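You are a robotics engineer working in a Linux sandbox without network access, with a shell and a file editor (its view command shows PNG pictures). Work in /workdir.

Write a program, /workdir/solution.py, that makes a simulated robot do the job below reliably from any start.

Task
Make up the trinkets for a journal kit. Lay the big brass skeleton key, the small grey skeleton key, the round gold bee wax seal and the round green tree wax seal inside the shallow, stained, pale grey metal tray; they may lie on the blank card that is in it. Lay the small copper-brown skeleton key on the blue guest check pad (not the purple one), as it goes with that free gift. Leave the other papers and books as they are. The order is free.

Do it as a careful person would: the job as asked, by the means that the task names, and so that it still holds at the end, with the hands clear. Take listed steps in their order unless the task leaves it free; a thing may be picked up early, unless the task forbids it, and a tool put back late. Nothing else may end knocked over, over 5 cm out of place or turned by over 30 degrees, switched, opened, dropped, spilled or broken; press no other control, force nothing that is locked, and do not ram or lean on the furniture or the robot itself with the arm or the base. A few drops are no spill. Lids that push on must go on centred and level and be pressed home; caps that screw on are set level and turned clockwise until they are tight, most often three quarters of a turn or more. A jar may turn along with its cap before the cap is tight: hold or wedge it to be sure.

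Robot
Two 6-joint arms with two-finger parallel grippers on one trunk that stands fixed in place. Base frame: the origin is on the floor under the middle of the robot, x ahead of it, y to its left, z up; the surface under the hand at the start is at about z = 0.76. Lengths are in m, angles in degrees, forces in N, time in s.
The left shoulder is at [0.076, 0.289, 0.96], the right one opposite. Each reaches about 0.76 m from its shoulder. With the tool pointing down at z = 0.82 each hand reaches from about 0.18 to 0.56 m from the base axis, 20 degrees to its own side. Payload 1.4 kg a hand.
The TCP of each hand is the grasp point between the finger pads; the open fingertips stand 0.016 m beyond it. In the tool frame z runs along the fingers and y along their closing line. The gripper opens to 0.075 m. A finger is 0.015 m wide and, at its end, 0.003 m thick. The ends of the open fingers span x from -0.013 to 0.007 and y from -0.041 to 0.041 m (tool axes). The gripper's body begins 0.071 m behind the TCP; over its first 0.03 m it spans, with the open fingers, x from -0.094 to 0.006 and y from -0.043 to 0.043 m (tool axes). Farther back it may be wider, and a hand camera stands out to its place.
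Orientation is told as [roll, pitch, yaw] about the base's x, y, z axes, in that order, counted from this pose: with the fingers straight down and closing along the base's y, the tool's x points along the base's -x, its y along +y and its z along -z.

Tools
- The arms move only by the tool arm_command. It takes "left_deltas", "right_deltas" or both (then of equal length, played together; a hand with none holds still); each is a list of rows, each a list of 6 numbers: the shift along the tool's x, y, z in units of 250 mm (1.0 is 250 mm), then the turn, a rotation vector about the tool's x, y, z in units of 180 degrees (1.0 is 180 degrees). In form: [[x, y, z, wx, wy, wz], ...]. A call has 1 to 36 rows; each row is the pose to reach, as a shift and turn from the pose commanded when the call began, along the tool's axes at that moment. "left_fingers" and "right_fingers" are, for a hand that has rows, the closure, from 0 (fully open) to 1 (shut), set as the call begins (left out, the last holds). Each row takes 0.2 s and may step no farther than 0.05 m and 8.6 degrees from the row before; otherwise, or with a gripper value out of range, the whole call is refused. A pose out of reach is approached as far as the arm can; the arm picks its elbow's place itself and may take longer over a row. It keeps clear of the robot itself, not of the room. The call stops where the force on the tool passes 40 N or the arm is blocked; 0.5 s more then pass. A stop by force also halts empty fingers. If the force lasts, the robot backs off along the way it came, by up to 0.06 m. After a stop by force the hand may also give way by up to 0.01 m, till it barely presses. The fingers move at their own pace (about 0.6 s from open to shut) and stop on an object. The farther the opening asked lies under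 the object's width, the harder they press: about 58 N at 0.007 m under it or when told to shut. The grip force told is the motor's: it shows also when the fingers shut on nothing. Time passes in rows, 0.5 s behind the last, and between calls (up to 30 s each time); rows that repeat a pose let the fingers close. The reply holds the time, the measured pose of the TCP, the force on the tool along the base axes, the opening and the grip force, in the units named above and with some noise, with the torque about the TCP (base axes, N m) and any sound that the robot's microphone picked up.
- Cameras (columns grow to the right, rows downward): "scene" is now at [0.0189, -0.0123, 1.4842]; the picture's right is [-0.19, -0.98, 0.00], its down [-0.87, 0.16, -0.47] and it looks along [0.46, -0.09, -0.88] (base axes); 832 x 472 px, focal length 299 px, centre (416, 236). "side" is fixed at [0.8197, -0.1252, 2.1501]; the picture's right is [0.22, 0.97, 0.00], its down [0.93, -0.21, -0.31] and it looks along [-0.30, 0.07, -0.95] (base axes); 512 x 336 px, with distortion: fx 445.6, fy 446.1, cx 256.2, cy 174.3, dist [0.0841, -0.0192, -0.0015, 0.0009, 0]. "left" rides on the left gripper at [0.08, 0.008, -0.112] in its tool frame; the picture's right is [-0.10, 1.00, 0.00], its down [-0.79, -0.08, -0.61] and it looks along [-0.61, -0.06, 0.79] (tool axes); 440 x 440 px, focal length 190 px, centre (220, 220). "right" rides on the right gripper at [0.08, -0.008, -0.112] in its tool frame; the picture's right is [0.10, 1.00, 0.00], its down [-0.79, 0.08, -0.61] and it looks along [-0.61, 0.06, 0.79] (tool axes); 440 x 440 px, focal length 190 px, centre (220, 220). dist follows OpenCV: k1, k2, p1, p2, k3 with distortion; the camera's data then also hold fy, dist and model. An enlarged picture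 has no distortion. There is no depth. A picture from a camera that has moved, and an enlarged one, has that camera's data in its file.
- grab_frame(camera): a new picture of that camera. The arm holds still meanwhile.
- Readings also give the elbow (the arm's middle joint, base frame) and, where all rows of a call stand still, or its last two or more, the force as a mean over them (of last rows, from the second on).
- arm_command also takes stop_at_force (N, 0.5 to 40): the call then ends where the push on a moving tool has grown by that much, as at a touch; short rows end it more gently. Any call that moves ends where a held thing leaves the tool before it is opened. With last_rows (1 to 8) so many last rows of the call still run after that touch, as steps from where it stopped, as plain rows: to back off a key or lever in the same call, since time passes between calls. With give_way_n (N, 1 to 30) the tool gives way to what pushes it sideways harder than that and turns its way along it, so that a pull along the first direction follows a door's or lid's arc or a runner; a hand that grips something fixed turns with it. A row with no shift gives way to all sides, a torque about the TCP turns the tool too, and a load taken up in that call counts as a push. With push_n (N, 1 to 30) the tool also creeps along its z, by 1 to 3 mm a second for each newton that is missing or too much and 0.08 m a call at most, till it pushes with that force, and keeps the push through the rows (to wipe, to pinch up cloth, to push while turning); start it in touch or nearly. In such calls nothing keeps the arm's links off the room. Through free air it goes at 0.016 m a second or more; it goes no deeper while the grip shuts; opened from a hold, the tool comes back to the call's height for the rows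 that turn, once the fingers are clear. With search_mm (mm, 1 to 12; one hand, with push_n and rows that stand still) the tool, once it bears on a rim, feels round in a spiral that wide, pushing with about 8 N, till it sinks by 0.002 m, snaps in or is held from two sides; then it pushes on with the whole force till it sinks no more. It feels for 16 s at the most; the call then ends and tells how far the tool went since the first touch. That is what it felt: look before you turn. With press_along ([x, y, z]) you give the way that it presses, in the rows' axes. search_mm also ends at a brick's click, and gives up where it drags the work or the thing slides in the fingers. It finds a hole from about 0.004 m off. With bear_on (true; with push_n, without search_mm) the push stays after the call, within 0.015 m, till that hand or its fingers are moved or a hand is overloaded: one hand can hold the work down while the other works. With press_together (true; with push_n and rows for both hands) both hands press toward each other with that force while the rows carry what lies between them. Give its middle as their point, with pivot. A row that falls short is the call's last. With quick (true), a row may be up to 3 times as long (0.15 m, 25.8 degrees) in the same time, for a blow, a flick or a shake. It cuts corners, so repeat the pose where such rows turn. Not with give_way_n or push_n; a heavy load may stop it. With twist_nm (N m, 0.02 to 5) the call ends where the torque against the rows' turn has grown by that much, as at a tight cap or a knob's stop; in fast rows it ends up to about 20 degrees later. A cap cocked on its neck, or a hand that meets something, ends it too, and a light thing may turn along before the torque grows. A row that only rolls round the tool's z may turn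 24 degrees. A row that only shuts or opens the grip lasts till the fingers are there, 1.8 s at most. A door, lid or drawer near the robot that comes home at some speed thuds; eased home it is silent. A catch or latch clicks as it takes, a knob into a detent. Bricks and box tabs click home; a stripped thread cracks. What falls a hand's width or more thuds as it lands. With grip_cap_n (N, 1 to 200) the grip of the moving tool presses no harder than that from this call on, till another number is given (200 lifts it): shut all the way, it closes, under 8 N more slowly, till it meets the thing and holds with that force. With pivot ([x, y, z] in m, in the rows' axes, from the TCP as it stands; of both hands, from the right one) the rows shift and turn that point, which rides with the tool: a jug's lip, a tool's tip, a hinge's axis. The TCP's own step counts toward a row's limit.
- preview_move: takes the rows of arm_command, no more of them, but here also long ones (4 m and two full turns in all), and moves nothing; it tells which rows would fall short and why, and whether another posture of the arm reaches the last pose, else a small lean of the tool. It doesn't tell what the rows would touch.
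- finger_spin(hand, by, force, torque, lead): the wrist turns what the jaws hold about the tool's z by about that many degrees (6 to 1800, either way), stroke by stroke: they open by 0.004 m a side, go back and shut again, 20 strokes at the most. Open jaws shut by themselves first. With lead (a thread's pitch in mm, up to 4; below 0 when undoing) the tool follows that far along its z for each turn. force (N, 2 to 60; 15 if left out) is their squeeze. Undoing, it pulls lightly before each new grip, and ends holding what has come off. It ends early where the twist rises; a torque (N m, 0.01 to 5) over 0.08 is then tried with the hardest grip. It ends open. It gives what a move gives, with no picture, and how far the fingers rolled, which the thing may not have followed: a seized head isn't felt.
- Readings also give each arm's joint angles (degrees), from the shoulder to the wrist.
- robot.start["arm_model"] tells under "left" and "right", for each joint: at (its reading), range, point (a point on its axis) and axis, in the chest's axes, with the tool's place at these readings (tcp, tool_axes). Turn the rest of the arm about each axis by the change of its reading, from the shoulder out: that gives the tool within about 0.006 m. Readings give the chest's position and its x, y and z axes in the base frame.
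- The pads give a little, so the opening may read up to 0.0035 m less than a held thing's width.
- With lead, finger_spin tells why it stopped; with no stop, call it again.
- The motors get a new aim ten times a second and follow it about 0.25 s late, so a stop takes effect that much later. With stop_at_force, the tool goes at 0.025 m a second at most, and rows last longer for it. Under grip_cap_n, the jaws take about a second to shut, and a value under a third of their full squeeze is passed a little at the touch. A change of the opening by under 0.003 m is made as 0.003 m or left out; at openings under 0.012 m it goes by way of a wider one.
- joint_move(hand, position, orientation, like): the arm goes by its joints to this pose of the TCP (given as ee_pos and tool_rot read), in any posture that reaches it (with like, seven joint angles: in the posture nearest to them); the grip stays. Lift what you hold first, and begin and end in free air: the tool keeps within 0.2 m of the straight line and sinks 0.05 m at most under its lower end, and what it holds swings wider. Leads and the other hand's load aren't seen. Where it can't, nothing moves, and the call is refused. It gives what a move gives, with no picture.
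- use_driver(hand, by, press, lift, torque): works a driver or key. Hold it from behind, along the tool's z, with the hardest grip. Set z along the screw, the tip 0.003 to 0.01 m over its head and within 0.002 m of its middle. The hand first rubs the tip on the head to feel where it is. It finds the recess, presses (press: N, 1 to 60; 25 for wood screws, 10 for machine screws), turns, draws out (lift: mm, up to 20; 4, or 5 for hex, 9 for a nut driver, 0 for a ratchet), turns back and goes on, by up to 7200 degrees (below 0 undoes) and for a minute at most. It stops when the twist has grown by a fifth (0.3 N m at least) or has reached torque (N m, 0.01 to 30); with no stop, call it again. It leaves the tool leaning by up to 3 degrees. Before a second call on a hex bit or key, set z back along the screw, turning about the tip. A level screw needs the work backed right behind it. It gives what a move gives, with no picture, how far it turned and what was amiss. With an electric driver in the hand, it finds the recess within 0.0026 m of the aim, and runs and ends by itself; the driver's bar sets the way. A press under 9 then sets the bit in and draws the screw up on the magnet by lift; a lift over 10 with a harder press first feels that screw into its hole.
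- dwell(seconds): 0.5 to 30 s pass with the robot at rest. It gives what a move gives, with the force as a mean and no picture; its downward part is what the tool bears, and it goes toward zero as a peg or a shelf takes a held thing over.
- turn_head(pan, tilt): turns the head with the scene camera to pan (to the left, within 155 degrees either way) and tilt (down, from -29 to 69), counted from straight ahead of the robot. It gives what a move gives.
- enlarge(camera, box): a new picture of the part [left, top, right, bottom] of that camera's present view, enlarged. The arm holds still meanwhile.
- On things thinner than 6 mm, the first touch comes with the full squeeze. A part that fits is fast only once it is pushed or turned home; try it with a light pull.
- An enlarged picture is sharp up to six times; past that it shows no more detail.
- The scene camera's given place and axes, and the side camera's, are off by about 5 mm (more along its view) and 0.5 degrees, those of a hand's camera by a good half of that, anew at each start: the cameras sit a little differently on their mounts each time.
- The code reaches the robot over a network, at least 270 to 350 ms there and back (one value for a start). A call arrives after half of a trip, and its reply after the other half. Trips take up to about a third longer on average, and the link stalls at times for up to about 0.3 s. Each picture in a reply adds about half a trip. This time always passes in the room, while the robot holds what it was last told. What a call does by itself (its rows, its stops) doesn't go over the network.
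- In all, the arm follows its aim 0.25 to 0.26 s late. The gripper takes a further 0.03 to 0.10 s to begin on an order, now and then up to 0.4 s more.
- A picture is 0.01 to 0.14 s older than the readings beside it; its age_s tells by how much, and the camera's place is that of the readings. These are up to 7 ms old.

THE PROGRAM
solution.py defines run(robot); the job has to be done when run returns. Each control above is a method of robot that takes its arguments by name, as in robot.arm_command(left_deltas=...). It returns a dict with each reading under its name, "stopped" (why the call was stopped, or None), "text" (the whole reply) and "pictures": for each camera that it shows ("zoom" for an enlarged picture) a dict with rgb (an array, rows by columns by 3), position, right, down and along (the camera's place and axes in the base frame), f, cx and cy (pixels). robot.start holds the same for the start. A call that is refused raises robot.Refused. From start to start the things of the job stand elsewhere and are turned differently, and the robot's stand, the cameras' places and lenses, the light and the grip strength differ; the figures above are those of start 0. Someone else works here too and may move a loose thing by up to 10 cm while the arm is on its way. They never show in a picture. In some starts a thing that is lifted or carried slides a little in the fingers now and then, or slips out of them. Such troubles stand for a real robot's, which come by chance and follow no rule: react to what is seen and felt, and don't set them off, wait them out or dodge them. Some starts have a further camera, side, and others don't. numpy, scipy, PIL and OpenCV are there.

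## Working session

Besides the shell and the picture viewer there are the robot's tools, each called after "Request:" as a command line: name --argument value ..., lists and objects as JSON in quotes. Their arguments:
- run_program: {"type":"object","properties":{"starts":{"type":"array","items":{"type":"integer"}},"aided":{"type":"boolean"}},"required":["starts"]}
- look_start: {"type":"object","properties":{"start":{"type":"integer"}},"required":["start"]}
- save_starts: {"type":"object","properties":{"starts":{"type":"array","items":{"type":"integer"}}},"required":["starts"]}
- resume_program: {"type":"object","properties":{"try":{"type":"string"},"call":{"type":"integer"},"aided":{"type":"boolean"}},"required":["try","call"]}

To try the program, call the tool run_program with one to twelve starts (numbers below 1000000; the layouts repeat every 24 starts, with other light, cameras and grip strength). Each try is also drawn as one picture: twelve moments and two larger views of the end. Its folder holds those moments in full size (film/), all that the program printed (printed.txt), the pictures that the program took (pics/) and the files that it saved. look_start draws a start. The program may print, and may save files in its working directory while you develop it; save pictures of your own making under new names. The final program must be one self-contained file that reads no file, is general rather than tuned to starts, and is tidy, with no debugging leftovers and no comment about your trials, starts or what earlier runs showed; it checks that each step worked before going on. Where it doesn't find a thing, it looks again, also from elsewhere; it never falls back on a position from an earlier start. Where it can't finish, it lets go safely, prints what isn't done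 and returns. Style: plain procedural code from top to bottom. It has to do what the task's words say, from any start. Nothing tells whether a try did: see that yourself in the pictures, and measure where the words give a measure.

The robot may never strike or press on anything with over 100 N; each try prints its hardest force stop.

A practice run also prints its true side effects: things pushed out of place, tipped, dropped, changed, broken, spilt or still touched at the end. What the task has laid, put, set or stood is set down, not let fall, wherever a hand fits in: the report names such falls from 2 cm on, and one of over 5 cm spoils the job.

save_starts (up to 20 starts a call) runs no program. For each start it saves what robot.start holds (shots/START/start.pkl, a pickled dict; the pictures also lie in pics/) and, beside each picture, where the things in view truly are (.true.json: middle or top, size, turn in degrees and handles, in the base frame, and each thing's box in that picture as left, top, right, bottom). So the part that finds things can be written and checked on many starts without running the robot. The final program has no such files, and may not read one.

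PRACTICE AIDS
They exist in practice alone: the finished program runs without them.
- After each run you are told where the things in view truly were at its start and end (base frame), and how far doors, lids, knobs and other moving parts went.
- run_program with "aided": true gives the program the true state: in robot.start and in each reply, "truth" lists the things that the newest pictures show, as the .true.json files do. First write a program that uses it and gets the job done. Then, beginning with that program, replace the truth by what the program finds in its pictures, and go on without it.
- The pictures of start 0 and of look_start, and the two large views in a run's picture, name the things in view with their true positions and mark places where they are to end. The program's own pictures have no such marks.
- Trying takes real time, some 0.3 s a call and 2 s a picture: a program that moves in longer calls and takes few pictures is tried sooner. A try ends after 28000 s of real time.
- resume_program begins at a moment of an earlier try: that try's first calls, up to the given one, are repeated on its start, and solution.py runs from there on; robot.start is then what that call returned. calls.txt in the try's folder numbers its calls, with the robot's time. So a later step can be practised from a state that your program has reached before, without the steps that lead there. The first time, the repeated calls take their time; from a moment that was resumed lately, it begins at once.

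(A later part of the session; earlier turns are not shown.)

View /tmp/a.png

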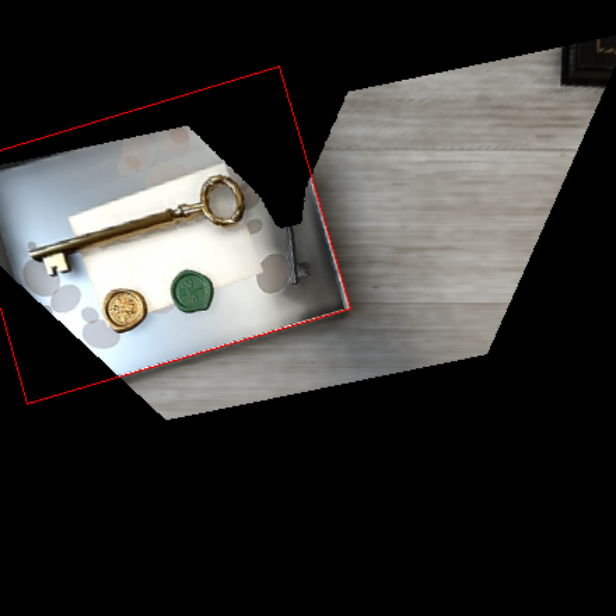

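```bash
cd /workdir/dev; wc -l part*.py; cat part1.py
```

```text
  356 part1.py
  153 part2.py
  514 part3.py
 1023 total
"""Make up the trinkets for a journal kit.

The head camera gives a top-down map of the desk in which the things are found by shape and
colour. Close to a thing, the hand camera is placed on that map by the wood grain, which tells
where the fingertips truly are. Each thing is pinched off the desk, carried low, set down, and
then looked for again where it belongs.

Lengths are in metres and angles in degrees. Maps have one pixel a millimetre; their rows run
along the base's -x and their columns along its -y.
"""
from itertools import product

import cv2
import numpy as np
from scipy.ndimage import distance_transform_edt, map_coordinates
from scipy.optimize import minimize
from scipy.spatial.transform import Rotation

MM = 0.001
DESK_Z = 0.76
MAP_CORNER = (0.80, 0.68)
MAP_SHAPE = (612, 1360)
NEAR_X = 0.205  # Nearer than this, the robot's stand hides the desk from the head.

# size: length and width; thick: height; neck: width where it is pinched.
THINGS = {
    "brass key": dict(size=(0.161, 0.040), thick=0.010, neck=0.0095, colour="gold", goal="tray"),
    "bee seal": dict(size=(0.032, 0.032), thick=0.004, neck=0.032, colour="gold", goal="tray"),
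    "tree seal": dict(size=(0.032, 0.032), thick=0.004, neck=0.032, colour="green", goal="tray"),
    "grey key": dict(size=(0.088, 0.022), thick=0.006, neck=0.005, colour="grey", goal="tray"),
    "copper key": dict(size=(0.073, 0.018), thick=0.005, neck=0.004, colour="copper", goal="pad"),
}
BOW = 0.4  # From a key's middle to the middle of its bow, in key lengths.
# edge: height of the outline over the desk; floor: height of what things are laid on;
# clear: how much of each side has to stand out from what lies next to it.
GOALS = {
    "tray": dict(size=(0.240, 0.180), edge=0.014, floor=0.002, colour="pale", clear=0.5),
    "pad": dict(size=(0.170, 0.085), edge=0.014, floor=0.014, colour="blue", clear=0.35),
}

CARD_SIZE = (0.127, 0.089)  # It lies in the middle of the tray.

SIDES = {"left": 1, "right": -1}
TOOL_DOWN = np.diag([-1.0, 1.0, -1.0])
FULL_OPENING = 0.075
# A finger's cross-sections in the tool frame, from its end on: z, front x, back x, thickness.
FINGER = np.array([[0.016, 0.007, -0.004, 0.003], [-0.011, 0.007, -0.026, 0.007],
                   [-0.047, 0.007, -0.053, 0.0225], [-0.070, 0.007, -0.070, 0.030]])
# Heights of the fingertips over the desk or over what a thing lies on.
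HIGH, HOVER, CARRY, AIM = 0.11, 0.05, 0.033, 0.022
FINGER_ROOM = 0.004  # What the fingers keep from other things as they come down and close.
ATTEMPTS = 8


# ---------------------------------------------------------------- geometry and pictures

def turn(axes, angles):
    return Rotation.from_euler(axes, angles, degrees=True).as_matrix()


def wrap(angle, period=360.0):
    return (angle + period / 2) % period - period / 2


def spread(pose, points):
    """Points given along and across a thing lying at pose (x, y, yaw), in the base frame."""
    return np.asarray(points) @ turn("z", pose[2])[:2, :2].T + pose[:2]


def gather(pose, points):
    """The inverse of spread."""
    return (np.asarray(points) - pose[:2]) @ turn("z", pose[2])[:2, :2]


def corners(size):
    return np.array([[1, 1], [1, -1], [-1, -1], [-1, 1]]) * np.array(size) / 2


def camera_of(picture):
    axes = np.array([picture["right"], picture["down"], picture["along"]]).T
    f = picture["f"]
    lens = np.array([[f, 0, picture["cx"] - 0.5], [0, f, picture["cy"] - 0.5], [0, 0, 1]])
    return dict(eye=np.array(picture["position"], float), lens=lens,
                axes=Rotation.from_matrix(axes).as_matrix())


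def project(camera, points):
    rays = (np.asarray(points) - camera["eye"]) @ camera["axes"] @ camera["lens"].T
    return rays[..., :2] / rays[..., 2:]


def flatten(shots, z, corner=MAP_CORNER, shape=MAP_SHAPE):
    """Top-down view of the plane at height z, blended from shots of (rgb, camera, weight)."""
    total, weights = np.zeros(shape + (3,), np.float32), np.zeros(shape, np.float32)
    rows, cols = np.mgrid[:shape[0], :shape[1]]
    flags = cv2.INTER_LINEAR | cv2.WARP_INVERSE_MAP
    for rgb, camera, weight in shots:
        plane = np.array([[0, -MM, corner[0]], [-MM, 0, corner[1]], [0, 0, z]])
        plane[:, 2] -= camera["eye"]
        warp = camera["lens"] @ camera["axes"].T @ plane
        part = cv2.warpPerspective(weight, warp, shape[::-1], flags=flags)
        part *= (part >= 1) & (warp[2, 0] * cols + warp[2, 1] * rows + warp[2, 2] > 0.01)
        total += cv2.warpPerspective(np.float32(rgb), warp, shape[::-1], flags=flags) * part[..., None]
        weights += part
    seen = weights > 0
    rgb = total / np.maximum(weights, 1e-6)[..., None]
    nearest = distance_transform_edt(~seen, return_distances=False, return_indices=True)
    rgb = rgb[tuple(nearest)]
    red, green, blue = np.log(rgb + 10).transpose(2, 0, 1)
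    return dict(corner=np.array(corner), z=z, eye=shots[0][1]["eye"], seen=seen,
                light=(red + green + blue) / 3, red=red - green, yellow=(red + green) / 2 - blue)


def head_shot(picture):
    """A head camera picture whose weight fades toward its border."""
    inside = np.pad(np.ones(picture["rgb"].shape[:2], np.uint8), 1)
    return picture["rgb"], camera_of(picture), cv2.distanceTransform(inside, cv2.DIST_L1, 3)[1:-1, 1:-1] - 1


def at_height(view, points, z_from, z_to):
    """Slide points of one level to another along the view's lines of sight."""
    eye = view["eye"]
    return eye[:2] + (np.asarray(points) - eye[:2]) * (eye[2] - z_to) / (eye[2] - z_from)


def pixels(view, points, z):
    """Rows and columns at which points of height z show in a view."""
    return (view["corner"] - at_height(view, points, z, view["z"])) / MM


def sample(image, places):
    return map_coordinates(image, np.moveaxis(places, -1, 0), order=1, mode="nearest", output=np.float32)


def blur(image, sigma):
    return cv2.GaussianBlur(image, (0, 0), sigma)


def median(image, width):
    low, high = image.min(), image.max() + 1e-3
    levels = np.uint8((image - low) / (high - low) * 255 + 0.5)
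    return np.float32(cv2.medianBlur(levels, width)) / 255 * (high - low) + low


# ---------------------------------------------------------------- finding things

def cue(view, colour):
    """An image that is bright where the view has that colour; for grey, on thin and bluish things."""
    light, red, yellow = view["light"], view["red"], view["yellow"]
    if colour == "grey":
        disc = cv2.getStructuringElement(cv2.MORPH_ELLIPSE, (7, 7))
        thin = cv2.morphologyEx(light, cv2.MORPH_CLOSE, disc) - cv2.morphologyEx(light, cv2.MORPH_OPEN, disc)
        bluish = np.maximum(median(blur(yellow, 1.0), 17) - blur(yellow, 1.0), 0)
        return blur(0.4 * np.tanh((thin + bluish) / 0.4), 1.0)
    return blur({"gold": yellow, "green": -red, "copper": red, "pale": light,
                 "blue": 0.3 * light - 1.5 * red - yellow}[colour], 0.8)


def silhouette(name, u, v, tilted):
    """Which of the points u along and v across a thing it covers; a key's bow is at +u."""
    length, width = {**THINGS, **GOALS}[name]["size"]
    if name in GOALS:
        return (np.abs(u) < length / 2) & (np.abs(v) < width / 2)
    if "seal" in name:
        return np.hypot(u, v / (0.65 if tilted else 1)) < length / 2
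    u, v = u / length, np.abs(v) / length
    shaft = (u > -0.5) & (u < 0.32) & (v < 0.03)
    if tilted:
        return shaft | (np.hypot((u - BOW) / 0.1, v / 0.05) < 1)
    bow = (np.hypot((u - BOW) / 0.1, v / 0.123) < 1) & (np.hypot((u - BOW) / 0.058, v / 0.081) > 1)
    bit = (np.abs(u + 0.41) < 0.046) & (v < 0.118)
    return bow + shaft * 1.0 + 0.5 * (bit & ~shaft)


def stencil(name, step, yaw=0.0, tilted=False):
    """A thing's cover on a map grid, the cells in and round it, and the cells' places."""
    length, width = {**THINGS, **GOALS}[name]["size"]
    border = 0.2 * width
    half = int((np.hypot(length, width) / 2 + border) / step)
    fine = (3 * half + 1 - np.arange(6 * half + 3)) * step / 3
    grid = np.stack(np.meshgrid(fine, fine, indexing="ij"), -1)
    u, v = np.moveaxis(gather(np.array([0, 0, yaw]), grid), -1, 0)
    cover = np.float32(silhouette(name, u, v, tilted))
    near = cv2.distanceTransform(np.uint8(cover == 0), cv2.DIST_L2, 3) * step / 3 < max(border, 0.006)
    cover = cv2.resize(cover, None, fx=1 / 3, fy=1 / 3, interpolation=cv2.INTER_AREA)
    return cover, near[1::3, 1::3], grid[1::3, 1::3]


def candidates(view, name, image, z, count, tilted=False):
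    """Rough poses at which a thing's shape stands out best in a cue image."""
    length = {**THINGS, **GOALS}[name]["size"][0]
    scale = max(2, round(length / 0.045))
    small = cv2.resize(image, None, fx=1 / scale, fy=1 / scale, interpolation=cv2.INTER_AREA)
    best, best_yaw = np.full(small.shape, -1.0), np.zeros(small.shape)
    for yaw in range(0, 360 if "key" in name else 180 if name in GOALS or tilted else 1, 6):
        cover, near, _ = stencil(name, scale * MM, yaw, tilted)
        kernel = (cover - cover[near].mean()) * near
        mean_kernel = np.float32(near / near.sum())
        mean = cv2.filter2D(small, -1, mean_kernel)
        variance = cv2.filter2D(small * small, -1, mean_kernel) - mean * mean
        score = cv2.filter2D(small, -1, kernel / np.sqrt((kernel ** 2).sum() * near.sum()))
        score /= np.sqrt(np.maximum(variance, 0) + 0.04 ** 2)
        best_yaw[score > best] = yaw
        best = np.maximum(best, score)
    poses = []
    for _ in range(count):
        row, col = np.unravel_index(best.argmax(), best.shape)
        place = view["corner"] - ((np.array([row, col]) + 0.5) * scale - 0.5) * MM
        poses.append(np.append(at_height(view, place, view["z"], z), best_yaw[row, col]))
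        best[max(row - 6, 0):row + 7, max(col - 6, 0):col + 7] = -1
    return poses


def polish(score, pose, unit=(0.002, 0.002, 2.0)):
    """The nearby pose with the best score, and that score."""
    result = minimize(lambda step: -score(pose + step * unit), np.zeros(3), method="Nelder-Mead",
                      options=dict(initial_simplex=np.vstack([np.zeros(3), np.eye(3)]),
                                   xatol=0.05, fatol=1e-3))
    return pose + result.x * unit, -result.fun


def colour_fits(colour, red, yellow):
    """Whether a thing that is so much redder and yellower than its ground has that colour."""
    if colour == "gold":
        return yellow > 0.1 and -0.1 < red < 0.7 * yellow
    if colour == "copper":
        return red > 0.15 and 0.15 * red < yellow < 1.8 * red
    if colour == "green":
        return red < -0.13 and yellow > -0.2
    return abs(red) < 0.13 and abs(yellow) < 0.22


def match_thing(view, name, image, z, start, expected=False, tilted=False):
    """Fit a thing near a rough pose: (likeness, pose); 0 if what lies there has another colour.

    A flat key has to show its bow, unless it is expected at that pose. One that stands on
    edge has to end where a key would, as the edge of something else doesn't.
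    """
    seen, length = np.float32(view["seen"]), THINGS[name]["size"][0]
    cover, near, grid = stencil(name, MM, tilted=tilted)
    cover, grid = blur(cover, 1.0)[near], grid[near]

    def likeness(pose, part=slice(None), hidden=0.0):
        places = pixels(view, spread(pose, grid[part]), z)
        weight = sample(seen, places)
        if weight @ cover[part] < 0.5 * cover[part].sum():
            return hidden
        spreads = np.cov(sample(image, places), cover[part], aweights=weight)
        return spreads[0, 1] / np.sqrt((spreads[0, 0] + 0.02 ** 2) * spreads[1, 1])

    pose, score = polish(likeness, start)
    if "key" in name and tilted:
        beyond = spread(pose, [[length, 0.0], [-length, 0.0]])
        score -= max(0.0, *(likeness(np.append(place, pose[2])) - 0.2 for place in beyond))
    elif "key" in name:
        score = min(score, likeness(pose, grid[:, 0] > 0.3 * length, hidden=0.7 if expected else 0.0))
    places = pixels(view, spread(pose, grid), z)
    shown = sample(seen, places) > 0.99
    inner, outer = places[shown & (cover > 0.6)], places[shown & (cover < 0.05)]
    if not (len(inner) and len(outer)):
        return 0.0, pose
    tint = [sample(view[c], inner).mean() - np.median(sample(view[c], outer)) for c in ("red", "yellow")]
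    return score * colour_fits(THINGS[name]["colour"], *tint), pose * [1, 1, "key" in name]


def find_thing(view, name, floor=DESK_Z, guess=None):
    """A thing's pose (x, y, yaw) in a view, or None.

    At a guess, less likeness will do, and near it the thing may also lean or stand on edge.
    """
    z = floor + THINGS[name]["thick"] / 2
    image = cue(view, THINGS[name]["colour"])
    least, enough, sure = (0.75, 0.85, 0.92) if "seal" in name else (0.52, 0.6, 0.78)
    score, pose = (0.0, None) if guess is None else match_thing(view, name, image, z, guess, expected=True)
    if score < sure:
        matches = [match_thing(view, name, image, z, start) for start in candidates(view, name, image, z, 8)]
        score, pose = max([(score, pose)] + [m for m in matches if m[0] > enough], key=lambda m: m[0])
    if score <= least and guess is not None:
        starts = [guess] + candidates(view, name, image, z, 30, tilted=True)
        matches = [match_thing(view, name, image, z, start, tilted=True) for start in starts
                   if np.linalg.norm((start - guess)[:2]) < 0.1]
        score, pose = max([(0.0, pose)] + [m for m in matches if m[0] > 0.8], key=lambda m: m[0])
        pose[2] = guess[2] + wrap(pose[2] - guess[2], 180)
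        note("  tilted", name, round(score, 2))  # DEV
    SCORES.append((len(LOG), name, round(float(score), 2)))  # DEV
    return pose if score > least else None


def not_desk(view):
    """Where a map shows something that is coloured otherwise than the desk's front part."""
    front = slice(int((MAP_CORNER[0] - 0.5) / MM), int((MAP_CORNER[0] - NEAR_X) / MM))
    return np.any([np.abs(blur(view[channel], 1.5) - np.median(view[channel][front])) > most
                   for channel, most in (("light", 0.45), ("red", 0.08), ("yellow", 0.13))], axis=0)


def outline_gauge(view, name):
    """A function of a pose of the tray or pad: per side, how much edge shows and how much is in view.

    An edge is brighter than what lies outside it, or with either_way than one of its two sides.
    """
    goal = GOALS[name]
    image, seen = blur(view["light"] - view["yellow"] * 2 / 3, 0.8), np.float32(view["seen"])
    ends = corners(np.array(goal["size"]) - 0.003)
    sides = np.linspace(ends, np.roll(ends, -1, axis=0), 42, axis=1)[:, 1:-1]
    outward = np.array([[1, 0], [0, -1], [-1, 0], [0, 1]])[:, None]

    def gauge(pose, grown=0.0, level="edge", either_way=False):
        lines = spread(pose, [sides + outward * (grown + step) for step in (-0.003, 0.0, 0.003)])
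        places = pixels(view, lines, DESK_Z + goal[level])
        inner, rim, outer = sample(image, places)
        shown = sample(seen, places).prod(0) * (lines[1, ..., 0] > NEAR_X)
        step = rim - (np.minimum(inner, outer) if either_way else outer)
        return (np.tanh(step / 0.15) * shown).sum(1), shown.sum(1)

    return gauge


def outline_shows(view, name, pose):
    """Whether two sides or more of the tray or pad are in view, and each shows its edge."""
    gauge = outline_gauge(view, name)
    edge, shown = np.stack([gauge(pose, grown, either_way=name == "tray")
                            for grown in np.arange(-5, 6) * MM], axis=1)
    counted = shown.min(0) > 8
    clear = (edge / np.maximum(shown, 1)).max(0) > GOALS[name]["clear"]
    return counted.sum() >= 2 and clear[counted].all()


def goal_shift(view, name, pose):
    """The least shift from a pose at which the tray or pad shows in a view; None if it isn't near."""
    shifts = sorted(np.mgrid[-2:3, -2:3, :1].reshape(3, -1).T * 0.005, key=np.linalg.norm)
    return next((shift for shift in shifts if outline_shows(view, name, pose + shift)), None)


def find_goal(view, name, guess=None):
    """The pose (x, y, yaw of the long side) of the tray or the pad, or None."""
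    z = DESK_Z + GOALS[name]["edge"]
    gauge = outline_gauge(view, name)

    def score(pose):
        edge, shown = gauge(pose)
        if name == "tray":
            edge = edge + gauge(pose, -0.003, "floor")[0] / 2
        return edge.sum() / max(shown.sum(), 90)

    guesses = candidates(view, name, cue(view, GOALS[name]["colour"]), z, 6)
    shifts = np.arange(-0.016, 0.017, 0.002)
    for guess in guesses if guess is None else [guess] + guesses:
        starts = [guess + [dx, dy, yaw] for dx in shifts for dy in shifts for yaw in (-3, -1.5, 0, 1.5, 3)]
        pose, share = polish(score, max(starts, key=score))
        middle = pixels(view, spread(pose, np.mgrid[-5:6, -2:3].reshape(2, -1).T * 0.012), z)
        blue = np.median(sample(view["red"], middle)) < np.median(view["red"][view["seen"]]) - 0.1
        if share < 0.85: note("goal", name, round(share, 2), blue, outline_shows(view, name, pose))  # DEV
        SCORES.append((len(LOG), name, round(float(share), 2)))  # DEV
        if share > 0.7 and blue == (name == "pad") and outline_shows(view, name, pose):
            return pose
    return None
```

```bash
cd /workdir/dev; cat part2.py; cat build.sh; cat devtail.py; cat drophook.py
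```

```text
# ---------------------------------------------------------------- where a hand truly is

def read_pose(hand):
    """The TCP and the tool's axes as the motors tell them."""
    reply, side = hand["reply"], hand["side"]
    return np.array(reply[side + "_ee_pos"]), turn("xyz", reply[side + "_tool_rot"]) @ TOOL_DOWN


def gap(hand):
    return hand["reply"][hand["side"] + "_finger_gap"]


def tip_offset(axes):
    """From the TCP to the point midway between the lowest parts of the fingertips."""
    z, front, back, _ = FINGER[0]
    downhill = np.clip(-axes[2, 0] / 0.3, -1, 1)
    return axes @ [(front + back + downhill * (front - back)) / 2, 0, z]


def true_pose(hand):
    """The fingertips and the tool's axes on the map: the readings, corrected by the last look."""
    position, axes = read_pose(hand)
    axes = hand["twist"] @ axes
    return position + hand["shift"] + tip_offset(axes), axes


def calibrate(robot, hand):
    """Find how the camera sits on a wide open hand from the outline of its fingertips."""
    picture = robot.enlarge(camera=hand["side"], box=[140, 130, 300, 290])["pictures"]["zoom"]
    camera, (position, axes) = camera_of(picture), read_pose(hand)
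    camera.update(eye=axes.T @ (camera["eye"] - position), axes=axes.T @ camera["axes"])
    light = blur(np.log(np.float32(picture["rgb"]).mean(2) + 10), 1.0)
    (z0, front, back0, thick0), (z1, _, back1, thick1) = FINGER[:2]
    outline = np.array([[front, thick1, z1], [front, thick0, z0], [front, 0, z0],
                        [back0, 0, z0], [back1, 0, z1]]) + [0, gap(hand) / 2, 0]

    def contrast(offsets):
        total = 0.0
        for way in (1, -1):
            ends = project(camera, (outline * [1, way, 1])[:, None] - offsets)[..., ::-1]
            along = np.diff(ends, axis=0)
            outward = along[..., ::-1] * [way, -way] * 2 / np.linalg.norm(along, axis=-1, keepdims=True)
            points = np.linspace(ends[:-1], ends[1:], 12)
            step = sample(light, points + outward) - sample(light, points - outward)
            total += np.tanh(step / 0.8).mean((0, 1)) / 2
        return total

    offsets = np.mgrid[-12:12:0.6, -9:9:0.5, -12:16:2].reshape(3, -1).T * MM
    offset, score = polish(lambda offset: contrast(offset)[0], offsets[contrast(offsets).argmax()], unit=MM)
    hand["mount"] = dict(eye=camera["eye"] + offset * (score > 0.3), axes=camera["axes"])
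    note("cal", hand["side"], offset * 1000, round(score, 2))  # DEV


def unhidden(hand, picture):
    """Weights for a hand camera's picture that leave out the gripper."""
    camera = dict(hand["mount"], lens=camera_of(picture)["lens"])
    weight = np.pad(np.full(np.array(picture["rgb"].shape[:2]) - 2, 2, np.float32), 1)
    for way in (1, -1):
        for pair in zip(FINGER, FINGER[1:]):
            block = [[x, way * (gap(hand) / 2 + y), z] for z, front, back, thick in pair
                     for x in (front, back) for y in (0, thick)]
            cv2.fillConvexPoly(weight, cv2.convexHull(np.int32(project(camera, block) + 0.5)), 0)
    weight[int(project(camera, [0.0, 0.0, -0.04])[1]):] = 0
    return cv2.erode(weight, np.ones((7, 7), np.uint8))


def grain(view, covered=False):
    """The wood grain in a view at even contrast, and where bare desk shows."""
    light = view["light"]

    def mean(image, sigma, where):
        return blur(image * where, sigma) / (blur(np.float32(where), sigma) + 1e-4)

    seen = view["seen"]
    edges = np.uint8((np.abs(mean(light, 1, seen) - mean(light, 5, seen)) > 0.15) & seen)
    bare = seen & ~np.bool_(cv2.dilate(edges, np.ones((9, 9), np.uint8)) | covered)
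    detail = mean(light, 1, bare) - mean(light, 5, bare)
    return np.clip(detail / np.sqrt(mean(detail ** 2, 8, bare) + 1e-5), -2.5, 2.5) * bare, bare


def hand_view(rgb, camera, weight, z):
    """A top-down view of what lies round the point that a hand camera is over."""
    corner = np.round(camera["eye"][:2] + 0.04 * camera["axes"][:2, 1], 3) + 0.22
    return flatten([(rgb, camera, weight)], z, corner, (440, 440))


def match_grain(desk, view, reach, half):
    """Places in a view, and the places on the map that show the same patch of grain."""
    texture, bare = grain(view)
    offset = np.int32(np.round((MAP_CORNER - view["corner"]) / MM))
    pairs = []
    for cell in np.mgrid[half:bare.shape[0] - half:16, half:bare.shape[1] - half:16].reshape(2, -1).T:
        patch = tuple(slice(c - half, c + half + 1) for c in cell)
        area = tuple(slice(max(c - half - reach, 0), max(c + half + reach + 1, 0)) for c in cell + offset)
        if bare[patch].mean() < 0.7 or desk["bare"][area].shape != (2 * (half + reach) + 1,) * 2 \
                or desk["bare"][area].mean() < 0.5:
            continue
        scores = cv2.matchTemplate(desk["grain"][area], texture[patch], cv2.TM_CCOEFF_NORMED)
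        row, col = np.unravel_index(scores.argmax(), scores.shape)
        if scores[row, col] > 0.4 and 0 < min(row, col) and max(row, col) < 2 * reach:
            before, peak, after = np.array([scores[row - 1:row + 2, col], scores[row, col - 1:col + 2]]).T
            found = cell + [row, col] - reach + (before - after) / (2 * (before - 2 * peak + after) - 1e-9)
            pairs.append(view["corner"] - np.array([cell, found]) * MM)
    return np.reshape(pairs, (-1, 2, 2)).transpose(1, 0, 2)


def locate(desk, rgb, camera, weight):
    """Refine a hand camera's place by matching the desk's grain with the map; None if it can't."""
    for reach, half, tolerance in ((30, 22, 3.0), (8, 18, 1.5), (3, 16, 1.0)):
        shown, mapped = match_grain(desk, hand_view(rgb, camera, weight, DESK_Z), reach, half)
        if len(shown) < 12:
            return None
        _, agree = cv2.findHomography(shown / MM, mapped / MM, cv2.RANSAC, tolerance, maxIters=5000)
        if agree is None or agree.sum() < 12:
            return None
        shown, mapped = (np.insert(p[agree.ravel() > 0], 2, DESK_Z, axis=1) for p in (shown, mapped))
        spin, shift = cv2.solvePnPRefineLM(mapped, project(camera, shown), camera["lens"], None,
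                                           cv2.Rodrigues(camera["axes"].T)[0],
                                           -camera["axes"].T @ camera["eye"][:, None])
        axes = cv2.Rodrigues(spin)[0].T
        camera = dict(camera, axes=axes, eye=-axes @ shift.ravel())
    camera["n"] = (len(shown), len(agree), round(float((project(camera, mapped) - project(camera, mapped)).std()), 2))  # DEV
    return camera


def look(robot, hand, desk, z):
    """Correct a hand's pose from its camera, and return its top-down view of the level z."""
    picture = robot.grab_frame(camera=hand["side"])["pictures"][hand["side"]]
    rgb, weight, mount = picture["rgb"], unhidden(hand, picture), hand["mount"]
    position, axes = read_pose(hand)

    def camera_at(twist, shift):
        return dict(camera_of(picture), eye=position + shift + twist @ axes @ mount["eye"],
                    axes=twist @ axes @ mount["axes"])

    for yaw in (0, 3.5, -3.5):
        camera = locate(desk, rgb, camera_at(turn("z", yaw) @ hand["twist"], hand["shift"]), weight)
        if camera is not None:
            twist = camera["axes"] @ mount["axes"].T @ axes.T
            shift = camera["eye"] - twist @ axes @ mount["eye"] - position
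            if angle_of(twist) < 9 and np.linalg.norm(shift) < 0.04:
                hand.update(twist=twist, shift=shift)
                note("  look", yaw, camera["n"], Rotation.from_matrix(twist).as_rotvec(degrees=True), shift * 1000)  # DEV
                break
    else:  # DEV
        note("  look FAILED")  # DEV
    return hand_view(rgb, camera_at(hand["twist"], hand["shift"]), weight, z)


def angle_of(rotation):
    return np.degrees(Rotation.from_matrix(rotation).magnitude())
#!/bin/bash
# build.sh dev [extra python lines] | final
cd /workdir/dev
if [ "$1" = final ]; then cat part1.py part2.py part3.py | grep -v '# DEV$' > ../solution.py
else (cat part1.py part2.py part3.py devtail.py; echo "PROBE = False"; echo "$2") > ../solution.py; fi
python -c "import ast;ast.parse(open('/workdir/solution.py').read())"; wc -l ../solution.py


import pickle, traceback, time
np.set_printoptions(precision=1, suppress=True, linewidth=200)
NOTES = []
LOG = []
SCORES = []
def note(*a):
    NOTES.append(f"[{len(LOG)}] " + " ".join(str(x) for x in a))
class Spy:
    def __init__(s, r):
        s.r = r; s.start = r.start; s.Refused = r.Refused; LOG.append(("start", {}, dict(r.start)))
    def __getattr__(s, n):
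        def f(**k):
            out = getattr(s.r, n)(**k); LOG.append((n, k, dict(out))); return out
        return f
_run = run
def run(robot):
    t = time.process_time()
    try:
        _run(Spy(robot))
    except Exception:
        note(traceback.format_exc()); print(traceback.format_exc()[-600:])
    print("calls", len(LOG), "cpu", round(time.process_time() - t), "attempts", sum(" == " in n for n in NOTES))
    note("low scores", [x for x in SCORES if x[2] < (0.9 if "seal" in x[1] else 0.74 if "key" in x[1] else 0.85)])
    open("notes.txt", "w").write("\n".join(NOTES) + "\n")
    pickle.dump(LOG, open("log.pkl", "wb"))
_move, _lay = move, lay_down
CTX = dict(dropped=set())
def lay_down(robot, hand, desk, name, grasp):
    CTX["desk"] = desk
    return _lay(robot, hand, desk, name, grasp)
def move(robot, hand, tips, axes, step=0.04, **o):
    name = hand["load"]
    if step == 0.025 and name and name not in CTX["dropped"]:
        CTX["dropped"].add(name)
        seed = int(abs(robot.start["left_ee_pos"][0]) * 1e4)
        back = [0.0, 0.03, 0.10, 0.008][(seed + list(THINGS).index(name)) % 4]
        here, now = true_pose(hand)
        path = np.linspace(here, tips, 200)
        first = inside(CTX["desk"], THINGS[name]["goal"], path[:, :2]).argmax()
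        f = max(first / 199 - back / np.linalg.norm(np.array(tips) - here), 0.15)
        note(" TEST DROP", name, "back", back, "f", round(f, 2))
        part = (Rotation.from_matrix(axes @ now.T) ** f).as_matrix() @ now
        _move(robot, hand, here + f * (np.array(tips) - here), part, step)
        command(robot, hand, [[0.0] * 6], THINGS[name]["neck"] + 0.012)
        command(robot, hand, [[0.0] * 6], 0.0)
        return False
    return _move(robot, hand, tips, axes, step, **o)
```

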